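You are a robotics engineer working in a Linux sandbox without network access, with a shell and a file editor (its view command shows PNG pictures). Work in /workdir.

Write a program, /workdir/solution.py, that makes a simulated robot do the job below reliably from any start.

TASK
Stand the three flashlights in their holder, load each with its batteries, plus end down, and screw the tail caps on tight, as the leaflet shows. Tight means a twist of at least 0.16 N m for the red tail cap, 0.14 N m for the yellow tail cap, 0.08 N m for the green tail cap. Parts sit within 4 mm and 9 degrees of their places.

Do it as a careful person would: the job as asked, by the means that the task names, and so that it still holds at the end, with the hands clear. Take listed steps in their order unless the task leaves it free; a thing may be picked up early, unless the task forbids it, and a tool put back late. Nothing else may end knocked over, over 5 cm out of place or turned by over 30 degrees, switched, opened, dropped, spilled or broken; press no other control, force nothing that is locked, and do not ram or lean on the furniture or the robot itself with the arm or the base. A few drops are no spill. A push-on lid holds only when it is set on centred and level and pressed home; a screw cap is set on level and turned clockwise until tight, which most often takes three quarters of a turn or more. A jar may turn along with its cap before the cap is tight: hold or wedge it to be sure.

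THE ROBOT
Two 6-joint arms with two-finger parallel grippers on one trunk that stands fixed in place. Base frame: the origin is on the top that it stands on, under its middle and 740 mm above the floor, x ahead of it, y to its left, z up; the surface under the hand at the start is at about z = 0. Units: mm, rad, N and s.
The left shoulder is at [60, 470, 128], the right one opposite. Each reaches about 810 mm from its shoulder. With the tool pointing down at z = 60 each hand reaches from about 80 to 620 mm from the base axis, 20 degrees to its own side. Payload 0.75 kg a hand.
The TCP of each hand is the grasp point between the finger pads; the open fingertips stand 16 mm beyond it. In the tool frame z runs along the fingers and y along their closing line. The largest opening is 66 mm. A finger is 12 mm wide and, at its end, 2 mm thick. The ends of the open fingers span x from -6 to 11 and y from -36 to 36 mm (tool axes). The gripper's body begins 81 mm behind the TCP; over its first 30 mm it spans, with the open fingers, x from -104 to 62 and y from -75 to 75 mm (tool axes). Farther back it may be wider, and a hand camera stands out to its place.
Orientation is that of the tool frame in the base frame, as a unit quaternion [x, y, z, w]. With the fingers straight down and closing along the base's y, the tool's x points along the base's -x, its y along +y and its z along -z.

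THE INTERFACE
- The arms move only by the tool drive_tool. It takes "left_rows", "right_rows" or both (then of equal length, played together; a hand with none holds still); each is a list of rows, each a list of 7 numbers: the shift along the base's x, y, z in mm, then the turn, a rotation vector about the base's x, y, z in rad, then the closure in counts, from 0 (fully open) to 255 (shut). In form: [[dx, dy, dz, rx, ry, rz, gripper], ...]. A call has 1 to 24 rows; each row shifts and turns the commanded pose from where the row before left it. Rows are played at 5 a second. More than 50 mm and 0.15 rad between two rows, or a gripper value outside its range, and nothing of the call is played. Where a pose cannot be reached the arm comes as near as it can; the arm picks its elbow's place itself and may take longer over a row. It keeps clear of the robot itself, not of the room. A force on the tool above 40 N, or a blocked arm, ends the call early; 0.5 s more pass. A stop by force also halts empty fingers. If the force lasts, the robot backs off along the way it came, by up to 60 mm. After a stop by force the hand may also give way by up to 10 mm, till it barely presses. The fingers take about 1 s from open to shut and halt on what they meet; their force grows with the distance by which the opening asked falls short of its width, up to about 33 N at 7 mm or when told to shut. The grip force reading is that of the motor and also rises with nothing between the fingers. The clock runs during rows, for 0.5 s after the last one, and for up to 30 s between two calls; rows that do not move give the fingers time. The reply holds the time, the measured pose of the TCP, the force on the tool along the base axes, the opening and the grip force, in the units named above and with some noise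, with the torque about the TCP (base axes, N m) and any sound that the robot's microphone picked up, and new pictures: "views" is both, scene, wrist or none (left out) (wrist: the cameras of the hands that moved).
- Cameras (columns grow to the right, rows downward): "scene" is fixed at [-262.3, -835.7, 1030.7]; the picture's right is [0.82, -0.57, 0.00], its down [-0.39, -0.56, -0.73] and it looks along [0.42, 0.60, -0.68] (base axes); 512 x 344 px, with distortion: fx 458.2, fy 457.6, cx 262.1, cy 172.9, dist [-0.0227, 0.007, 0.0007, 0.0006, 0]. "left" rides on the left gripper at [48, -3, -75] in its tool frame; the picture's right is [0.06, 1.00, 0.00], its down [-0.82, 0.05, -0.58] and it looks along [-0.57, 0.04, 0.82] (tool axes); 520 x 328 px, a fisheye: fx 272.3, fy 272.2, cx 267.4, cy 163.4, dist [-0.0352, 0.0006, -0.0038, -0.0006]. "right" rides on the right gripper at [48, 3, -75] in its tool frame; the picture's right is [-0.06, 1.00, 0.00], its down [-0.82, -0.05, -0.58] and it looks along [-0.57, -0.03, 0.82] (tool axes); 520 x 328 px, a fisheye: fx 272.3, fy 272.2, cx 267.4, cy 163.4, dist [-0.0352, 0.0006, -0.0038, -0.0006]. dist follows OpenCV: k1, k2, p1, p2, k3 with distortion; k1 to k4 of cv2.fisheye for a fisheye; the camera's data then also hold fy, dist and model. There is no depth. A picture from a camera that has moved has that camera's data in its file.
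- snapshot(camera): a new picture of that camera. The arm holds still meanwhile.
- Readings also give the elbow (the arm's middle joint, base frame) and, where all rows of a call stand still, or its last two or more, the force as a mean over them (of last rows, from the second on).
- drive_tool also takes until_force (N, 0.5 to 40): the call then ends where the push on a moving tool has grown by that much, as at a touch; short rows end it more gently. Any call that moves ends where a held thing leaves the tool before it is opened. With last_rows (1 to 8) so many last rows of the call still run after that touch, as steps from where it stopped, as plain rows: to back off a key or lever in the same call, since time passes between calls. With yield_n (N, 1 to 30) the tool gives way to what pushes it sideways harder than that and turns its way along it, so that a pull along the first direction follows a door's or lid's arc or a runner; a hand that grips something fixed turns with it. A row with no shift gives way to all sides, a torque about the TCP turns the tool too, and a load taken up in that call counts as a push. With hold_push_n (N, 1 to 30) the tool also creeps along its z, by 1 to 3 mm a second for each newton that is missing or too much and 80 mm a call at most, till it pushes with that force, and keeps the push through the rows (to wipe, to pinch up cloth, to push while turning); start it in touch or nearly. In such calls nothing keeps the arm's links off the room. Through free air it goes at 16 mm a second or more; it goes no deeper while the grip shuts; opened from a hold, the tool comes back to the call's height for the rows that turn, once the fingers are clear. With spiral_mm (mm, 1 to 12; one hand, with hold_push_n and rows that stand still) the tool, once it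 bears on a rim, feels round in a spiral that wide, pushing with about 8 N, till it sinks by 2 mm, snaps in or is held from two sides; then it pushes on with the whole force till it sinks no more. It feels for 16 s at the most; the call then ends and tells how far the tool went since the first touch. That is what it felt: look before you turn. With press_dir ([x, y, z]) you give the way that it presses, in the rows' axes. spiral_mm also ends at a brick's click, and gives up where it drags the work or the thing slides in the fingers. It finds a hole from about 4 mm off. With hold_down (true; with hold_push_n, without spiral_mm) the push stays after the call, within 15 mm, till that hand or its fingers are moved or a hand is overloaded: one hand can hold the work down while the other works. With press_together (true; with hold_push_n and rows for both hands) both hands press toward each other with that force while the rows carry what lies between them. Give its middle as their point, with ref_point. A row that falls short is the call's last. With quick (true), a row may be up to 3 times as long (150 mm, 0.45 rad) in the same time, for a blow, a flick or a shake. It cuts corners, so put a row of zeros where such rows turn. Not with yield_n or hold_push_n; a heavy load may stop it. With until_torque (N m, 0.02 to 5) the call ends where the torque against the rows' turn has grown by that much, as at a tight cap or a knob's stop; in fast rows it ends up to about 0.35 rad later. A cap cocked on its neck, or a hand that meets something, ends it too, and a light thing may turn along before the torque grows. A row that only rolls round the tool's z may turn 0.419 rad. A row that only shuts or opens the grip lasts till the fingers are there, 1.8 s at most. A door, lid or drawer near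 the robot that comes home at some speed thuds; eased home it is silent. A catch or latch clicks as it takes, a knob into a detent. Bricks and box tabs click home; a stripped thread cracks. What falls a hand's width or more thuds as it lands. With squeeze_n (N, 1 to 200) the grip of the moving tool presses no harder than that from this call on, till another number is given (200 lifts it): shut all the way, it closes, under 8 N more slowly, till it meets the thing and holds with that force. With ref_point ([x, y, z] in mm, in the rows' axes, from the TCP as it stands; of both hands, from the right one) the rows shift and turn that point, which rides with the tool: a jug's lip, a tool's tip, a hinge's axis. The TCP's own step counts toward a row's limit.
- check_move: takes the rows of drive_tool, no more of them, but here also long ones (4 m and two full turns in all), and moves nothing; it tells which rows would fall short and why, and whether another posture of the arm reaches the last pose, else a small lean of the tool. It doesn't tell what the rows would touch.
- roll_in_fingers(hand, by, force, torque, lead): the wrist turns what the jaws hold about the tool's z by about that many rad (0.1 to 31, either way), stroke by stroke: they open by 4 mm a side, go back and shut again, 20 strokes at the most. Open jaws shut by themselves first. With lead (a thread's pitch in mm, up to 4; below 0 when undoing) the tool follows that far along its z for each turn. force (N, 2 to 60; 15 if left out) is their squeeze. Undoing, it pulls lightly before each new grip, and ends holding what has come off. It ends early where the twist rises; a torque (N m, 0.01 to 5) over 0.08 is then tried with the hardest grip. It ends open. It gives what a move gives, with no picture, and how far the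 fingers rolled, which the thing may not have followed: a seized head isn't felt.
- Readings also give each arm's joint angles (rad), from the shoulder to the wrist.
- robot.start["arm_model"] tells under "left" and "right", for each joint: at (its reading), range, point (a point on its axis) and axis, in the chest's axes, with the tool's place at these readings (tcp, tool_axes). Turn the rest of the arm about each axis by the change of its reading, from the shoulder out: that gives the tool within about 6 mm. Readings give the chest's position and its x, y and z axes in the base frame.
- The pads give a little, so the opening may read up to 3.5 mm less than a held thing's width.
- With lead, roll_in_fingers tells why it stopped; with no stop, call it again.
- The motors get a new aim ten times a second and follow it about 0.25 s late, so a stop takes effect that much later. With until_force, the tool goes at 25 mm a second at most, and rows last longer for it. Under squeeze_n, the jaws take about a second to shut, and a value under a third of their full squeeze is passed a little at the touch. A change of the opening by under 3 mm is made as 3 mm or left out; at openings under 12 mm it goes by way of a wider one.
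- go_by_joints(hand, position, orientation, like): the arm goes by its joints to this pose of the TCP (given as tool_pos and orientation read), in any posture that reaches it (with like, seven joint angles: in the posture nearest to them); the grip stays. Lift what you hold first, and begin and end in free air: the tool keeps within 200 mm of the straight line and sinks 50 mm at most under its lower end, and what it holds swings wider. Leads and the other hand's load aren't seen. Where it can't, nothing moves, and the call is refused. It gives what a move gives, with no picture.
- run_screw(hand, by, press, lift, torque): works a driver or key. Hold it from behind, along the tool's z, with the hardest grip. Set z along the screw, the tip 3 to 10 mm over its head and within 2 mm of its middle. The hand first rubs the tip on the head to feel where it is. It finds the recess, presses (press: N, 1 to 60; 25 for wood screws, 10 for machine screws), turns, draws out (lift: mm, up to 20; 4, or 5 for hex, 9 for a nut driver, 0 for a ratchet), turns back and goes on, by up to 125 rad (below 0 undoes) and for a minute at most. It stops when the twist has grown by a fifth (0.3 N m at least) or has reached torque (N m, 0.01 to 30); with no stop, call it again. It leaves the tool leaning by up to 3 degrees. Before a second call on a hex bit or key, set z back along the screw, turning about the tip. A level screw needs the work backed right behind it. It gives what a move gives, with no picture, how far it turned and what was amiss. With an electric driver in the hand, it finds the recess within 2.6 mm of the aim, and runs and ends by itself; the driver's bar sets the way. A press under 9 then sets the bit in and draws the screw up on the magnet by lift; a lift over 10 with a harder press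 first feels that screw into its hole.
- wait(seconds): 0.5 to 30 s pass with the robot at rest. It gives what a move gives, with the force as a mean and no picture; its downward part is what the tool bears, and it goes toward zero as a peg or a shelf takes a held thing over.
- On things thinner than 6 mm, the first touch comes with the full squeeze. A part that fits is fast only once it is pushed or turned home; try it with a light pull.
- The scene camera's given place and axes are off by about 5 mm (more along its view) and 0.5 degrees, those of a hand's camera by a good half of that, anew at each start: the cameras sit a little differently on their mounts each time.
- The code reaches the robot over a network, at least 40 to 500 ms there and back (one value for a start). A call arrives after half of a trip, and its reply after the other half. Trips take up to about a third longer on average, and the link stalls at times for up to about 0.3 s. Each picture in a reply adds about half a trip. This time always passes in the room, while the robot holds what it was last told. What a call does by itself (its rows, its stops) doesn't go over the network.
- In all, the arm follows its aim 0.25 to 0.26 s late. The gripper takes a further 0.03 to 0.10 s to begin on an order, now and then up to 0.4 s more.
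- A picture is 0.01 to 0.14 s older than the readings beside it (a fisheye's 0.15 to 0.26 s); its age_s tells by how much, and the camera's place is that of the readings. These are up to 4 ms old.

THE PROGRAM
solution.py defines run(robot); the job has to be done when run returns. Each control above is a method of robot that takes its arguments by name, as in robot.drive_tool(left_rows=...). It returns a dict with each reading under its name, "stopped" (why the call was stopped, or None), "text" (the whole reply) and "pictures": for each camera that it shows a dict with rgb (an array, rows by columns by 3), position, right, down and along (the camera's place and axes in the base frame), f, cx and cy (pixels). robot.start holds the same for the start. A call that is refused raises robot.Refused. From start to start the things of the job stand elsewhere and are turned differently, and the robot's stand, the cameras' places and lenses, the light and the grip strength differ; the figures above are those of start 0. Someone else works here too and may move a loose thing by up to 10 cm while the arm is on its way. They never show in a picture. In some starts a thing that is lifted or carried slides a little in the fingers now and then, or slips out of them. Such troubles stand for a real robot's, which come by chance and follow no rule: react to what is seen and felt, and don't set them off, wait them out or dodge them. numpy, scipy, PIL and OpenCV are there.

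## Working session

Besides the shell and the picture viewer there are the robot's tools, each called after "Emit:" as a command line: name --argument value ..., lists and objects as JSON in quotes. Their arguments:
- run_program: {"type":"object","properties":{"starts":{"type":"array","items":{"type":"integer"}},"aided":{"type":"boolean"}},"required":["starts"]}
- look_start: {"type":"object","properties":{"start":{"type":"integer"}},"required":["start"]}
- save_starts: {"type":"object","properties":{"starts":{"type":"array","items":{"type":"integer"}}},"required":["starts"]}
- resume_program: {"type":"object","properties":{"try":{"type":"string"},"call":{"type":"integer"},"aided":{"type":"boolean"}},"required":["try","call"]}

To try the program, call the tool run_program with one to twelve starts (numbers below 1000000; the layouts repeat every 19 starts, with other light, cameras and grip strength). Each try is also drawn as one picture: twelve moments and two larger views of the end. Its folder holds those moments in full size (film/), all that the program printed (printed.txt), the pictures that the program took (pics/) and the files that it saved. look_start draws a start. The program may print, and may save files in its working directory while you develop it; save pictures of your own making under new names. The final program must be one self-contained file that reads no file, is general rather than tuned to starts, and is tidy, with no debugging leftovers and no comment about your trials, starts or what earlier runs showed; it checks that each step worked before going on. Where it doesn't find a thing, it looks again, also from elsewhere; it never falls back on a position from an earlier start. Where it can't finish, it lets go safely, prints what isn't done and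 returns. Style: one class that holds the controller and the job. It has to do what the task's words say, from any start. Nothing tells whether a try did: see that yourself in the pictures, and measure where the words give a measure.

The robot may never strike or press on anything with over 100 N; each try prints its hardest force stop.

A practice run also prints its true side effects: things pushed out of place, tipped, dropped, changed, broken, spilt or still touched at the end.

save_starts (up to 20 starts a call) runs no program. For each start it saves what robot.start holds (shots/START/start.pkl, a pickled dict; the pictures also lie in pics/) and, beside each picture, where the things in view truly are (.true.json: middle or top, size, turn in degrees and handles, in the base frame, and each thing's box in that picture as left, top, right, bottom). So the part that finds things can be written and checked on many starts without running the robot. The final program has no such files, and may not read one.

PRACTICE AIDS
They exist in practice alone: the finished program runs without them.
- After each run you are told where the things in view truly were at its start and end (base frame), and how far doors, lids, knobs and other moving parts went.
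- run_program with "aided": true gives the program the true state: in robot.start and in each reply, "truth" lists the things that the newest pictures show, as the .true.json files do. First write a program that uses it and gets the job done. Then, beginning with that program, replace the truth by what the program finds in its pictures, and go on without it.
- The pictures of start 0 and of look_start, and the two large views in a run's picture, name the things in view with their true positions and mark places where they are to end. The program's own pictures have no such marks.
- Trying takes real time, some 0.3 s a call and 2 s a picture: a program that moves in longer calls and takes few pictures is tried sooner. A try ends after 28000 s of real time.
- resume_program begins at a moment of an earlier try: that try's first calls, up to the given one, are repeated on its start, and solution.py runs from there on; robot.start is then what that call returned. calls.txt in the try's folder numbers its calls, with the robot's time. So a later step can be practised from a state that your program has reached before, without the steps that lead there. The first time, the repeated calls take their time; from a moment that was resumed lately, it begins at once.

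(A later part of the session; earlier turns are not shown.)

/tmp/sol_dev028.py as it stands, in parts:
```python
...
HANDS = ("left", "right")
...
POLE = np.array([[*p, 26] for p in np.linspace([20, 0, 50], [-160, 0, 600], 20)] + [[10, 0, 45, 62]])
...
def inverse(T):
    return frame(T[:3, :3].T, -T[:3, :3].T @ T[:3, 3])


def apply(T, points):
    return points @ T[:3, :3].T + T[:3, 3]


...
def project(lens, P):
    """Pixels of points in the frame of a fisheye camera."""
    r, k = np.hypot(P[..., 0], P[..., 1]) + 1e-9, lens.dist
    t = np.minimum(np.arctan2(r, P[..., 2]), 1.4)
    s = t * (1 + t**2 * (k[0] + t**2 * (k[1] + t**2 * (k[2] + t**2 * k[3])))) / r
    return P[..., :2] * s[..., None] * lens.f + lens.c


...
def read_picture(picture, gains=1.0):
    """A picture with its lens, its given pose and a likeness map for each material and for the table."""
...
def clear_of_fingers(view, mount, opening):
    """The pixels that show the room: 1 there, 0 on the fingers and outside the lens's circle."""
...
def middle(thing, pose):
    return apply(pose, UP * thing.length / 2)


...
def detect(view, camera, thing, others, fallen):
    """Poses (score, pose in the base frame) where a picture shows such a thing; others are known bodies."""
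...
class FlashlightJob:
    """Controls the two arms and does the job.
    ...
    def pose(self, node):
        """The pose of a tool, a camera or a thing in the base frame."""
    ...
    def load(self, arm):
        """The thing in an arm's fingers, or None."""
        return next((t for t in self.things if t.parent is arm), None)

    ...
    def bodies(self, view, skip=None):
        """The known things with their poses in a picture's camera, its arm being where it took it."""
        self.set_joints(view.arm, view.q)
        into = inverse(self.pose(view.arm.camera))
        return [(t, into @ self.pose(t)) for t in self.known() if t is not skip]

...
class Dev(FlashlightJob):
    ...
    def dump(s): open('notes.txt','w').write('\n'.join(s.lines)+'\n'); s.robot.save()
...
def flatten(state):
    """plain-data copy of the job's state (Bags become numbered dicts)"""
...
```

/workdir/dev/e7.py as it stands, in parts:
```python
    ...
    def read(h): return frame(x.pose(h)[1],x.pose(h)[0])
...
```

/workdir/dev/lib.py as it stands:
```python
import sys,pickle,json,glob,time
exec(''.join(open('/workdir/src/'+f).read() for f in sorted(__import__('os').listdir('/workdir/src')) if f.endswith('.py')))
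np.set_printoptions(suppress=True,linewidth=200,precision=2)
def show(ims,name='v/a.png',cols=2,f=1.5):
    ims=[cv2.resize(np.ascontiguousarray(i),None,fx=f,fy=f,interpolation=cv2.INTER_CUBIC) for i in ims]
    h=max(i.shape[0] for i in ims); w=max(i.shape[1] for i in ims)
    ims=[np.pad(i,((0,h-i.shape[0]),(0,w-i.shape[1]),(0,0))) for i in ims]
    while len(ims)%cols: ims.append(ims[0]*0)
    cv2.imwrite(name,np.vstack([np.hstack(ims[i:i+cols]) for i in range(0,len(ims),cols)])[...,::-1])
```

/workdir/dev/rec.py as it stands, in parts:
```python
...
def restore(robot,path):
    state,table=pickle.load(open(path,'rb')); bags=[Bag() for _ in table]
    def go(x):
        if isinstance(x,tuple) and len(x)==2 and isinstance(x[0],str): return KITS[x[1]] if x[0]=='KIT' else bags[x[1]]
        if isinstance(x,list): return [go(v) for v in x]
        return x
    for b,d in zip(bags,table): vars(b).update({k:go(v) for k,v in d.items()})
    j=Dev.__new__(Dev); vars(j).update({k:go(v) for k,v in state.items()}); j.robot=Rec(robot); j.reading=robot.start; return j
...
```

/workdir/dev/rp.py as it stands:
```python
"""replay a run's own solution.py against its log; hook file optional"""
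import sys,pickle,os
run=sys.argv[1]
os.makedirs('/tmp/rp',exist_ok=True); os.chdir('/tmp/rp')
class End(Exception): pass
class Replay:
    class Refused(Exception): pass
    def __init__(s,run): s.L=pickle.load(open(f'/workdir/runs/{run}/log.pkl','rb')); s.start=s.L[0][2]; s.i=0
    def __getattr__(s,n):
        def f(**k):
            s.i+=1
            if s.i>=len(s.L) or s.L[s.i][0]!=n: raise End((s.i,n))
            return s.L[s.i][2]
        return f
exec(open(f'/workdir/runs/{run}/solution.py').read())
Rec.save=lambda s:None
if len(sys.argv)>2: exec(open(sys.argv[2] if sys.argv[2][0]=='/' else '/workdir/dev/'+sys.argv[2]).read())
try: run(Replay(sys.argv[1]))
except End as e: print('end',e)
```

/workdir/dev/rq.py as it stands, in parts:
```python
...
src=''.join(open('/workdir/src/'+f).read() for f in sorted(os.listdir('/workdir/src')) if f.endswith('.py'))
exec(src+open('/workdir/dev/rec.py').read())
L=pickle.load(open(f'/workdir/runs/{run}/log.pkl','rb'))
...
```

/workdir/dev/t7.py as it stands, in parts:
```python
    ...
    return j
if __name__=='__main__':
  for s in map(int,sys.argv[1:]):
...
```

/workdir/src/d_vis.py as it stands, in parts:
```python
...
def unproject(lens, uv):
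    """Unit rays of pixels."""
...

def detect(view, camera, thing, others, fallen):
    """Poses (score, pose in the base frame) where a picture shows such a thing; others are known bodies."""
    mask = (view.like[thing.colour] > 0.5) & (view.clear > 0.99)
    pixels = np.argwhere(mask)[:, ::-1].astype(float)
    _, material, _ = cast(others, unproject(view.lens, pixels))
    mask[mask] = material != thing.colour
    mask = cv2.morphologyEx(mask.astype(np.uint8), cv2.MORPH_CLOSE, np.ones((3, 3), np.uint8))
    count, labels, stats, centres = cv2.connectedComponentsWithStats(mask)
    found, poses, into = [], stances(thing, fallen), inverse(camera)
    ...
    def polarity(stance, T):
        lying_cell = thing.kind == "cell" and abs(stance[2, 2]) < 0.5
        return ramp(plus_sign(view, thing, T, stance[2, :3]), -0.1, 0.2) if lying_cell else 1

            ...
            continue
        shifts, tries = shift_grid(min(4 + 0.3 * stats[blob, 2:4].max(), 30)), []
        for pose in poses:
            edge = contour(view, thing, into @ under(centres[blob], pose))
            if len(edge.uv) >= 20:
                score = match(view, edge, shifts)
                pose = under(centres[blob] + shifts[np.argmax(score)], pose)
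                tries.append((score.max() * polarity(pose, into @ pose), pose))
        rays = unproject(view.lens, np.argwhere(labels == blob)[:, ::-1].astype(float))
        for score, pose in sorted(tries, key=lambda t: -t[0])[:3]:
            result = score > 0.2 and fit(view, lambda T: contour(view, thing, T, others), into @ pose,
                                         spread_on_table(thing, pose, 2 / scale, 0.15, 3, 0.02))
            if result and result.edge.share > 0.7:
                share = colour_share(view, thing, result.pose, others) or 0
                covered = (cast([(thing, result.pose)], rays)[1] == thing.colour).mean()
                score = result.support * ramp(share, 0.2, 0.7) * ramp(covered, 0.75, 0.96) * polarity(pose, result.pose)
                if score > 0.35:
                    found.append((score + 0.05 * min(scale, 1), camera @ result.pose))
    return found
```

```bash
cd /workdir; python - <<'E'
import pickle,numpy as np
for run,c,name,h in [('021_start0',469,'penlight','left'),('021_start11',47,'green flashlight','left'),('021_start3',208,'d cell','left'),('022_start43',272,'penlight','left'),('022_start49',299,'d cell','left'),('022_start49',644,'yellow tail','left'),('019_start2',543,'c cell','right')]:
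    L=pickle.load(open(f'runs/{run}/log.pkl','rb'))
    print(run,name,'hand at',L[c][2][h+'_tool_pos'],'t',L[c][2]['time']); seen=[]
    for n,k,r in L[c:c+40]:
        for x in r.get('truth',[]):
            if (name in x['name'] or 'holder' in x['name'] or 'rest' in x['name']) and x['centre'][2]<60:
                s=(x['name'][:9],[int(v) for v in x['centre']],x['yaw'],x['tilt'])
                if not any(np.linalg.norm(np.subtract(s[1],o[1]))<4 for o in seen): seen.append(s)
    print('   ',seen)
E
cat /tmp/mouth_*.txt | awk '{print $3,$4,$5,$6,$7,$8,$9,$10}' | sort | awk '$2<0' | column -c 200 | head -40
```

```text
021_start0 penlight hand at [280.5, 486.4, 357.9] t 1031.1
    [('flashligh', [311, -76, 14], -88.0, 0), ('penlight ', [294, 308, 12], -116.0, 90), ('battery r', [260, 236, 4], -116.0, 0)]
021_start11 green flashlight hand at [153.5, 141.4, 168.3] t 124.8
    [('flashligh', [308, 22, 14], -101.0, 0), ('battery r', [258, 329, 4], -88.0, 0), ('battery r', [295, -228, 4], -97.0, 0)]
021_start3 d cell hand at [164.7, 152.2, 69.5] t 416.3
    [('flashligh', [302, -64, 14], 173.0, 0), ('d cell', [158, 151, 22], -79.0, 90), ('battery r', [143, 219, 4], -78.0, 0), ('battery r', [258, -235, 4], -102.0, 0)]
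022_start43 penlight hand at [392.6, 216.0, 144.4] t 611.3
    [('flashligh', [300, -25, 14], -90.0, 0), ('penlight ', [435, 239, 7], 61.0, 90), ('battery r', [308, 250, 4], -103.0, 0), ('battery r', [247, -290, 4], -100.0, 0), ('penlight ', [435, 239, 49], 61.0, 89)]
022_start49 d cell hand at [301.2, 260.7, 120.9] t 580.8
    [('flashligh', [308, 22, 14], -101.0, 0), ('d cell', [316, 239, 19], -92.0, 84), ('battery r', [258, 329, 4], -88.0, 0), ('battery r', [295, -228, 4], -97.0, 0), ('plate res', [315, 635, 11], -90.0, 0)]
022_start49 yellow tail hand at [167.7, -101.0, 60.7] t 1232.9
    [('flashligh', [308, 22, 14], -101.0, 0), ('yellow ta', [168, -98, 12], 51.0, 0), ('battery r', [294, -228, 4], -97.0, 0), ('battery r', [258, 329, 4], -88.0, 0), ('plate res', [315, 635, 11], -90.0, 0), ('yellow ta', [170, -98, 58], 52.0, 1), ('yellow ta', [96, -112, 57], -30.0, 87), ('yellow ta', [97, -108, 42], -28.0, 90), ('yellow ta', [98, -109, 26], -29.0, 90), ('yellow ta', [99, -108, 21], -28.0, 90), ('yellow ta', [91, -103, 21], -29.0, 90)]
019_start2 c cell hand at [327.1, -365.7, 329.5] t 1258.0
    [('flashligh', [274, 0, 14], -103.0, 0), ('c cell', [209, -419, 14], -76.0, 92), ('battery r', [268, 237, 4], -89.0, 0), ('battery r', [146, -279, 4], -113.0, 0)]bash: column: command not found
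```

```bash
cd /workdir; cat > dev/hs.py <<'E'
_fm=FlashlightJob.find_missing; _find=FlashlightJob.find; CASES=[]
def fm(s,views):
    if s.n>0:
        CASES.append((flatten({k:v for k,v in vars(s).items() if k not in('robot','notes','note')}),[(v.arm.hand,v.q,v.picture) for v in views],s.reading))
        pickle.dump(CASES,open(f'/tmp/search_{sys.argv[1]}.pkl','wb'))
    before=[t for t in s.things if t.pose is None and not t.done]
    _fm(s,views)
    print(s.n,len(views),[(t.name,None if t.pose is None else middle(t,t.pose)) for t in before] if s.n else '',flush=True)
FlashlightJob.find_missing=fm
cv2.imwrite=lambda *a:None
E
time OMP_NUM_THREADS=1 timeout 560 python dev/rp.py 028_start211 hs.py 2>&1 | grep -v "no way"; cat /tmp/hf1.log; cat /tmp/mouth_*.txt | awk '$4<0{printf "%s %s %s %s %s %s %s %s | ", substr($3,1,1),$4,$5,$6,$7,$8,$9,substr($10,1,1)}'
```

```text
0 14 
78 4 [('AA cell 2', array([260.8, 300.9,   9.3]))]
592 the left arm was stopped in row 7 (left hand): the held thing left the tool; the commanded pose is now the measured one
82 4 [('AA cell 2', array([391.5, 260.3,   9.3]))]
784 the left arm was stopped in row 9 (left hand): the held thing left the tool; the commanded pose is now the measured one
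117 4 [('D cell 2', None)]
117 14 [('D cell 2', None)]
872 the D cell 2 is nowhere to be seen
117 4 [('D cell 2', None)]
117 14 [('D cell 2', array([347.4,  99.2,  18.8]))]
1196 the right arm was stopped in row 7 (right hand): the held thing left the tool; the commanded pose is now the measured one
150 4 [('C cell 3', None)]
150 14 [('C cell 3', None)]
1282 the C cell 3 is nowhere to be seen
150 4 [('C cell 3', array([ 121.9, -328. ,   15.2]))]
Not done: red tail cap, D cell 2
495 a cell is missing in the green flashlight
588 the AA cell 2 is nowhere to be seen
679 the AA cell 2 is nowhere to be seen
775 the AA cell 2 is nowhere to be seen
All three flashlights are loaded and their caps are tight.
g -2 -0.47 238 19.0 22.0 20.0 T | g -2 -0.47 238 17.0 20.0 21.0 T | g -1 -0.47 238 26.0 28.0 27.0 T | g -1 -0.46 237 19.0 25.0 24.0 T | g -1 -0.46 237 19.0 21.0 22.0 T | r -2 -0.68 277 24.0 5.0 4.0 T | y -3 -0.63 253 38.0 27.0 4.0 T | g -1 -0.62 185 181.0 171.0 157.0 T | r -2 -0.49 305 23.0 6.0 6.0 T | y -3 -0.54 227 31.0 21.0 6.0 T | y -3 -0.54 227 37.0 29.0 9.0 T | y -3 -0.55 227 32.0 24.0 11.0 T | y -3 -0.55 227 37.0 30.0 15.0 T | r -1 -0.50 306 34.0 11.0 10.0 T | y -3 -0.55 228 32.0 23.0 10.0 T | y -3 -0.77 168 29.0 15.0 2.0 T | g -2 -0.82 232 3.0 12.0 5.0 T | g -2 -0.68 182 19.0 25.0 18.0 T | g -2 -0.49 152 25.0 27.0 23.0 T | g -2 -0.53 250 36.0 41.0 40.0 T | g -2 -0.57 264 25.0 30.0 27.0 T | g -2 -0.48 229 25.0 29.0 27.0 T | g -2 -0.52 295 21.0 26.0 23.0 T | r -2 -0.83 181 28.0 5.0 4.0 T | g -2 -0.88 195 1.0 3.0 1.0 T | g -2 -0.49 241 20.0 26.0 23.0 T | g -2 -0.49 240 21.0 23.0 23.0 T | g -1 -0.48 239 19.0 25.0 24.0 T | g -1 -0.48 239 9.0 13.0 13.0 T | g -1 -0.48 237 8.0 9.0 10.0 T | g -1 -0.48 238 24.0 28.0 30.0 T | g -1 -0.48 238 26.0 30.0 32.0 T | y -3 -0.44 286 41.0 38.0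 26.0 T | r -2 -0.48 299 24.0 9.0 9.0 T | y -3 -0.53 220 30.0 23.0 13.0 T | y -3 -0.54 220 38.0 31.0 14.0 T | y -3 -0.54 220 37.0 29.0 15.0 T | y -3 -0.54 220 36.0 28.0 14.0 T | r -1 -0.49 299 26.0 6.0 5.0 T | y -3 -0.54 219 29.0 23.0 11.0 T | r -1 -0.48 297 31.0 10.0 9.0 T | y -3 -0.53 218 35.0 27.0 13.0 T | y -3 -0.53 218 39.0 29.0 12.0 T | 
real	4m0.296s
user	3m45.277s
sys	0m0.899s
```

```bash
cd /workdir; cat > dev/s1.py <<'E'
from lib import *
exec(open('/workdir/dev/rec.py').read())
def load(run,n):
    st,views,reading=pickle.load(open(f'/tmp/search_{run}.pkl','rb'))[n]
    pickle.dump(st,open('/tmp/st.pkl','wb'))
    class R: start=reading; Refused=Exception
    j=restore(R,'/tmp/st.pkl'); V=[]
    for hand,q,pic in views:
        arm=j.arms[HANDS.index(hand)]; v=read_picture(pic,arm.camera.gains); v.arm,v.q,v.screens=arm,q,POLE; v.clear=clear_of_fingers(v,arm.camera.pose,66); V.append(v)
    return j,V
if __name__=='__main__':
    j,V=load(sys.argv[1],int(sys.argv[2])); P=np.array(eval(sys.argv[3]),float); ims=[]
    t=next(t for t in j.things if t.pose is None and not t.done and t.name[0]==sys.argv[4])
    for n,v in enumerate(V):
        others=j.bodies(v); C=j.pose(v.arm.camera); p=apply(inverse(C),P); uv=project(v.lens,p[None])[0]
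        if not(0<uv[0]<520 and 0<uv[1]<328) or p[2]<0: continue
        F=detect(v,C,t,others,True)
        print(n,v.arm.hand,round(np.linalg.norm(p)),uv,[(round(s,2),middle(t,T)) for s,T in F])
        im=np.pad(v.picture['rgb'],((50,50),(50,50),(0,0))); u,w=uv.astype(int); im=im[w:w+100,u:u+100].copy(); cv2.putText(im,str(n),(2,12),0,0.4,(255,255,255),1); ims.append(im)
    show(ims,cols=5,f=3)
E
PYTHONPATH=dev python dev/s1.py 028_start211 3 "(338,116,17)" D; cp v/a.png v/b.png; PYTHONPATH=dev python dev/s1.py 028_start211 5 "(338,116,17)" D;  PYTHONPATH=dev python dev/s1.py 028_start211 7 "(122,-328,15)" C; python -c "
import cv2,numpy as np
cv2.imwrite('/workdir/v/a.png',np.vstack([cv2.imread('/workdir/v/b.png'),cv2.imread('/workdir/v/a.png')]))"
```

```text
Traceback (most recent call last):
  File "/workdir/dev/s1.py", line 1, in <module>
    from lib import *
  File "/workdir/dev/lib.py", line 2, in <module>
    exec(''.join(open('/workdir/src/'+f).read() for f in sorted(__import__('os').listdir('/workdir/src')) if f.endswith('.py')))
    ~~~~^^^^^^^^^^^^^^^^^^^^^^^^^^^^^^^^^^^^^^^^^^^^^^^^^^^^^^^^^^^^^^^^^^^^^^^^^^^^^^^^^^^^^^^^^^^^^^^^^^^^^^^^^^^^^^^^^^^^^^^^
  File "<string>", line 11, in <module>
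ModuleNotFoundError: No module named 'cv2'
Traceback (most recent call last):
  File "/workdir/dev/s1.py", line 1, in <module>
    from lib import *
  File "/workdir/dev/lib.py", line 2, in <module>
    exec(''.join(open('/workdir/src/'+f).read() for f in sorted(__import__('os').listdir('/workdir/src')) if f.endswith('.py')))
    ~~~~^^^^^^^^^^^^^^^^^^^^^^^^^^^^^^^^^^^^^^^^^^^^^^^^^^^^^^^^^^^^^^^^^^^^^^^^^^^^^^^^^^^^^^^^^^^^^^^^^^^^^^^^^^^^^^^^^^^^^^^^
  File "<string>", line 11, in <module>
ModuleNotFoundError: No module named 'cv2'
Traceback (most recent call last):
  File "/workdir/dev/s1.py", line 1, in <module>
    from lib import *
  File "/workdir/dev/lib.py", line 2, in <module>
    exec(''.join(open('/workdir/src/'+f).read() for f in sorted(__import__('os').listdir('/workdir/src')) if f.endswith('.py')))
    ~~~~^^^^^^^^^^^^^^^^^^^^^^^^^^^^^^^^^^^^^^^^^^^^^^^^^^^^^^^^^^^^^^^^^^^^^^^^^^^^^^^^^^^^^^^^^^^^^^^^^^^^^^^^^^^^^^^^^^^^^^^^
  File "<string>", line 11, in <module>
ModuleNotFoundError: No module named 'cv2'
```

View /workdir/v/a.png

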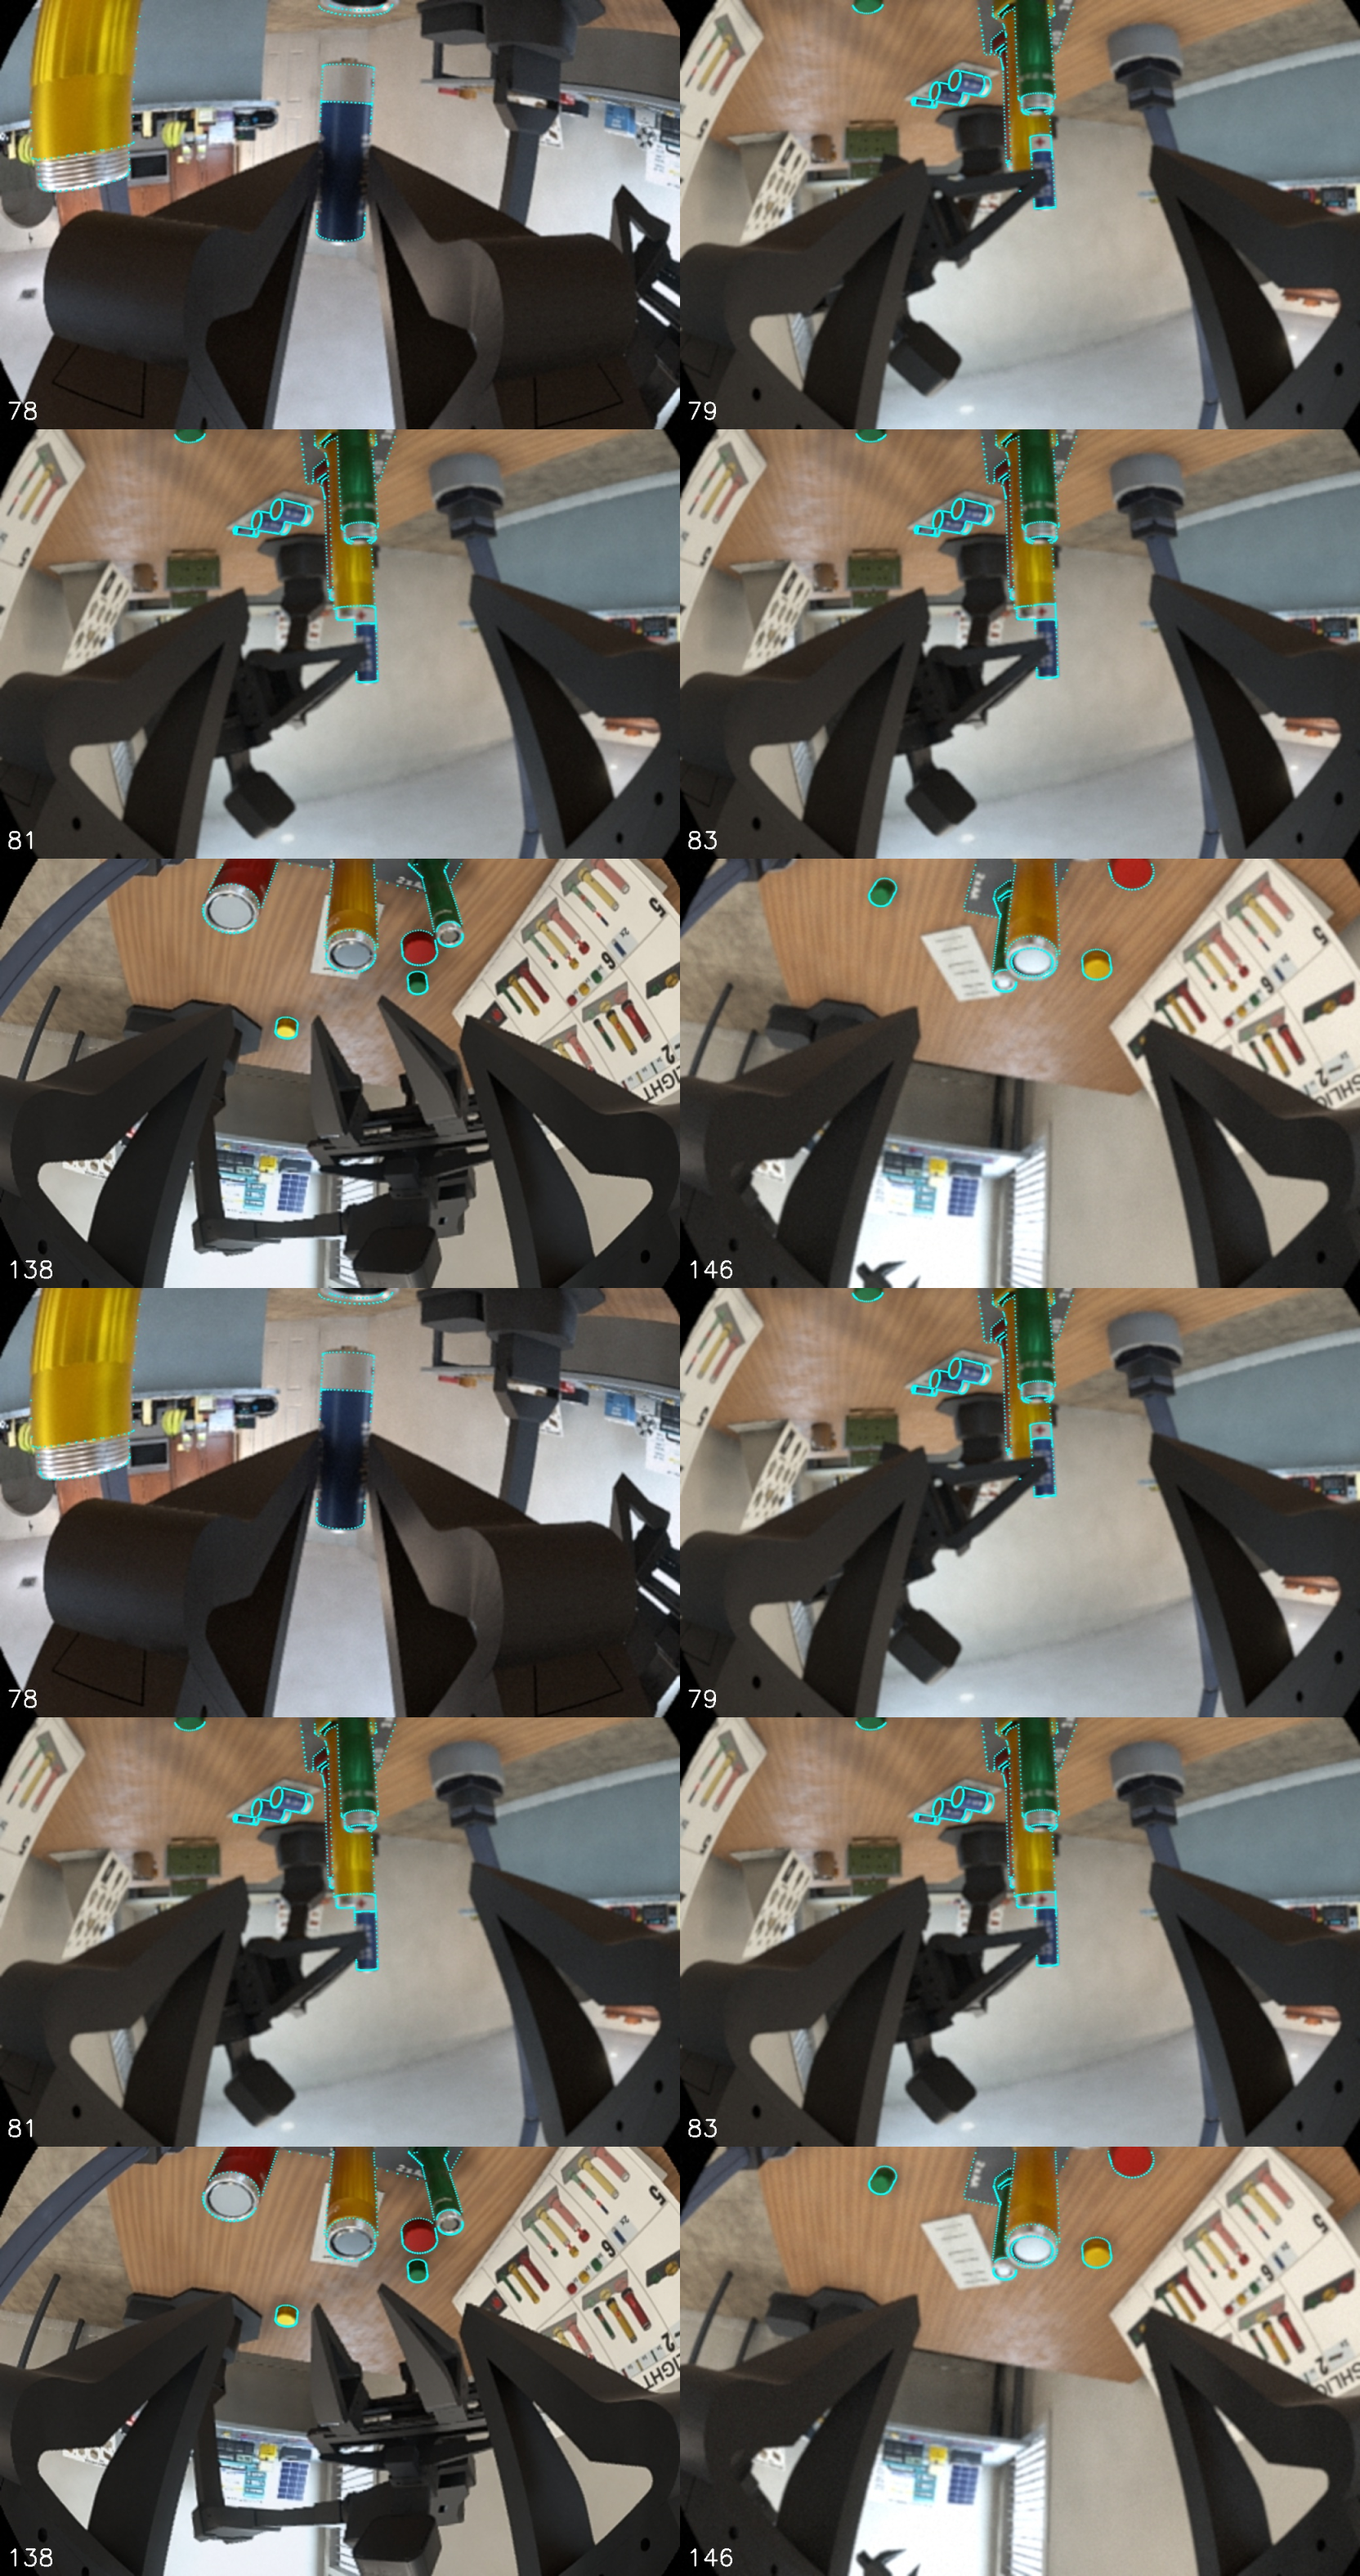

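```bash
cd /workdir; python dev/s1.py 028_start211 3 "(338,116,17)" D && cp v/a.png v/b.png && python dev/s1.py 028_start211 5 "(338,116,17)" D &&  python dev/s1.py 028_start211 7 "(122,-328,15)" C && python -c "
import cv2,numpy as np
cv2.imwrite('/workdir/v/a.png',np.vstack([cv2.imread('/workdir/v/b.png'),cv2.imread('/workdir/v/a.png')]))"
```

```text
0 left 445 [309.9 123.6] []
1 left 462 [254.8 153.6] []
2 left 451 [262.3 155.4] []
3 left 481 [359.8 195.3] []
6 left 680 [310.4 277.6] []
10 right 582 [312.2 260.9] []
11 right 601 [141.5 198.3] []
12 right 669 [122.7 204.5] []
0 left 425 [345.6 147.9] []
2 left 472 [240.1 157.7] []
3 left 357 [326.9 143.9] []
5 left 619 [320.  279.6] []
10 right 571 [307.3 317.5] []
11 right 654 [234.  176.1] [(np.float64(0.43), array([347.1,  98.6,  12.3]))]
12 right 594 [ 62.3 224. ] []
13 right 830 [169.  296.1] []
0 right 481 [138.  83.] []
1 right 431 [341.6   3.3] []
2 right 430 [418.6 140.8] []
3 right 511 [328.8 210.5] []
7 left 794 [149.8 242.3] []
8 left 820 [322.3 284.9] []
9 left 908 [378.1 279.8] []
11 right 499 [138.  259.2] []
13 right 512 [333.4 203.5] []
```

View /workdir/v/a.png

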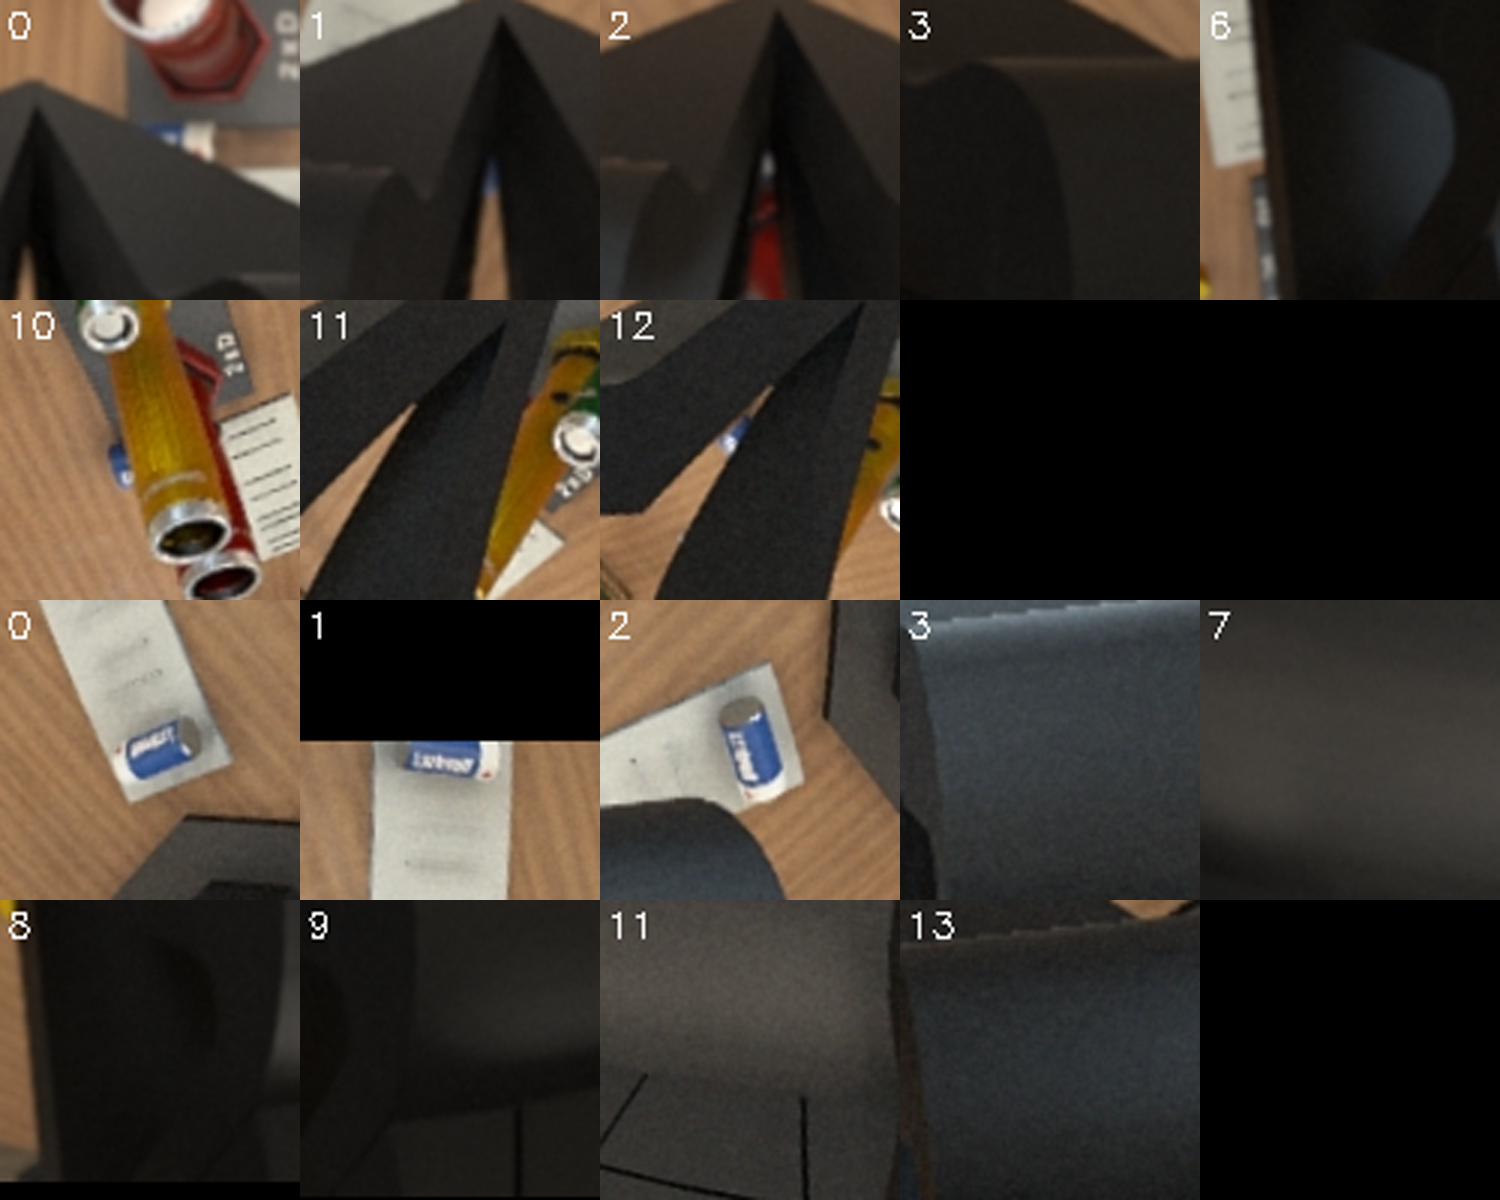

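```bash
cd /workdir; cat > dev/s2.py <<'E'
from s1 import *
import inspect,re
src=open('/workdir/src/d_vis.py').read(); d=src[src.index('def detect'):]
d=d.replace("                if score > 0.35:","                print('   ',centres[blob],stats[blob,4],'sup %.2f share %.2f cov %.2f pol %.2f up %.1f'%(result.support,share,covered,polarity(pose,result.pose),pose[2,2]))\n                if score > 0.35:")
d=d.replace("        rays = unproject(view.lens, np.argwhere(labels == blob)","        print(' blob',centres[blob],stats[blob,4],np.round(sorted([t[0] for t in tries])[::-1][:4],2))\n        rays = unproject(view.lens, np.argwhere(labels == blob)")
G=load.__globals__; exec(d,detect.__globals__); detect=detect.__globals__['detect']
j,V=load(sys.argv[1],int(sys.argv[2]))
t=next(t for t in j.things if t.pose is None and not t.done and t.name[0]==sys.argv[3])
for n in map(int,sys.argv[4:]):
    v=V[n]; others=j.bodies(v); print(n); detect(v,j.pose(v.arm.camera),t,others,True)
E
python dev/s2.py 028_start211 7 C 0 2
```

```text
0
 blob [139.4  85.7] 140 [0.4 0.4 0.4 0.4]
    [139.4  85.7] 140 sup 0.40 share 0.63 cov 0.73 pol 1.00 up -1.0
    [139.4  85.7] 140 sup 0.37 share 0.56 cov 0.75 pol 1.00 up 1.0
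    [139.4  85.7] 140 sup 0.44 share 0.51 cov 1.00 pol 1.00 up 0.0
2
```

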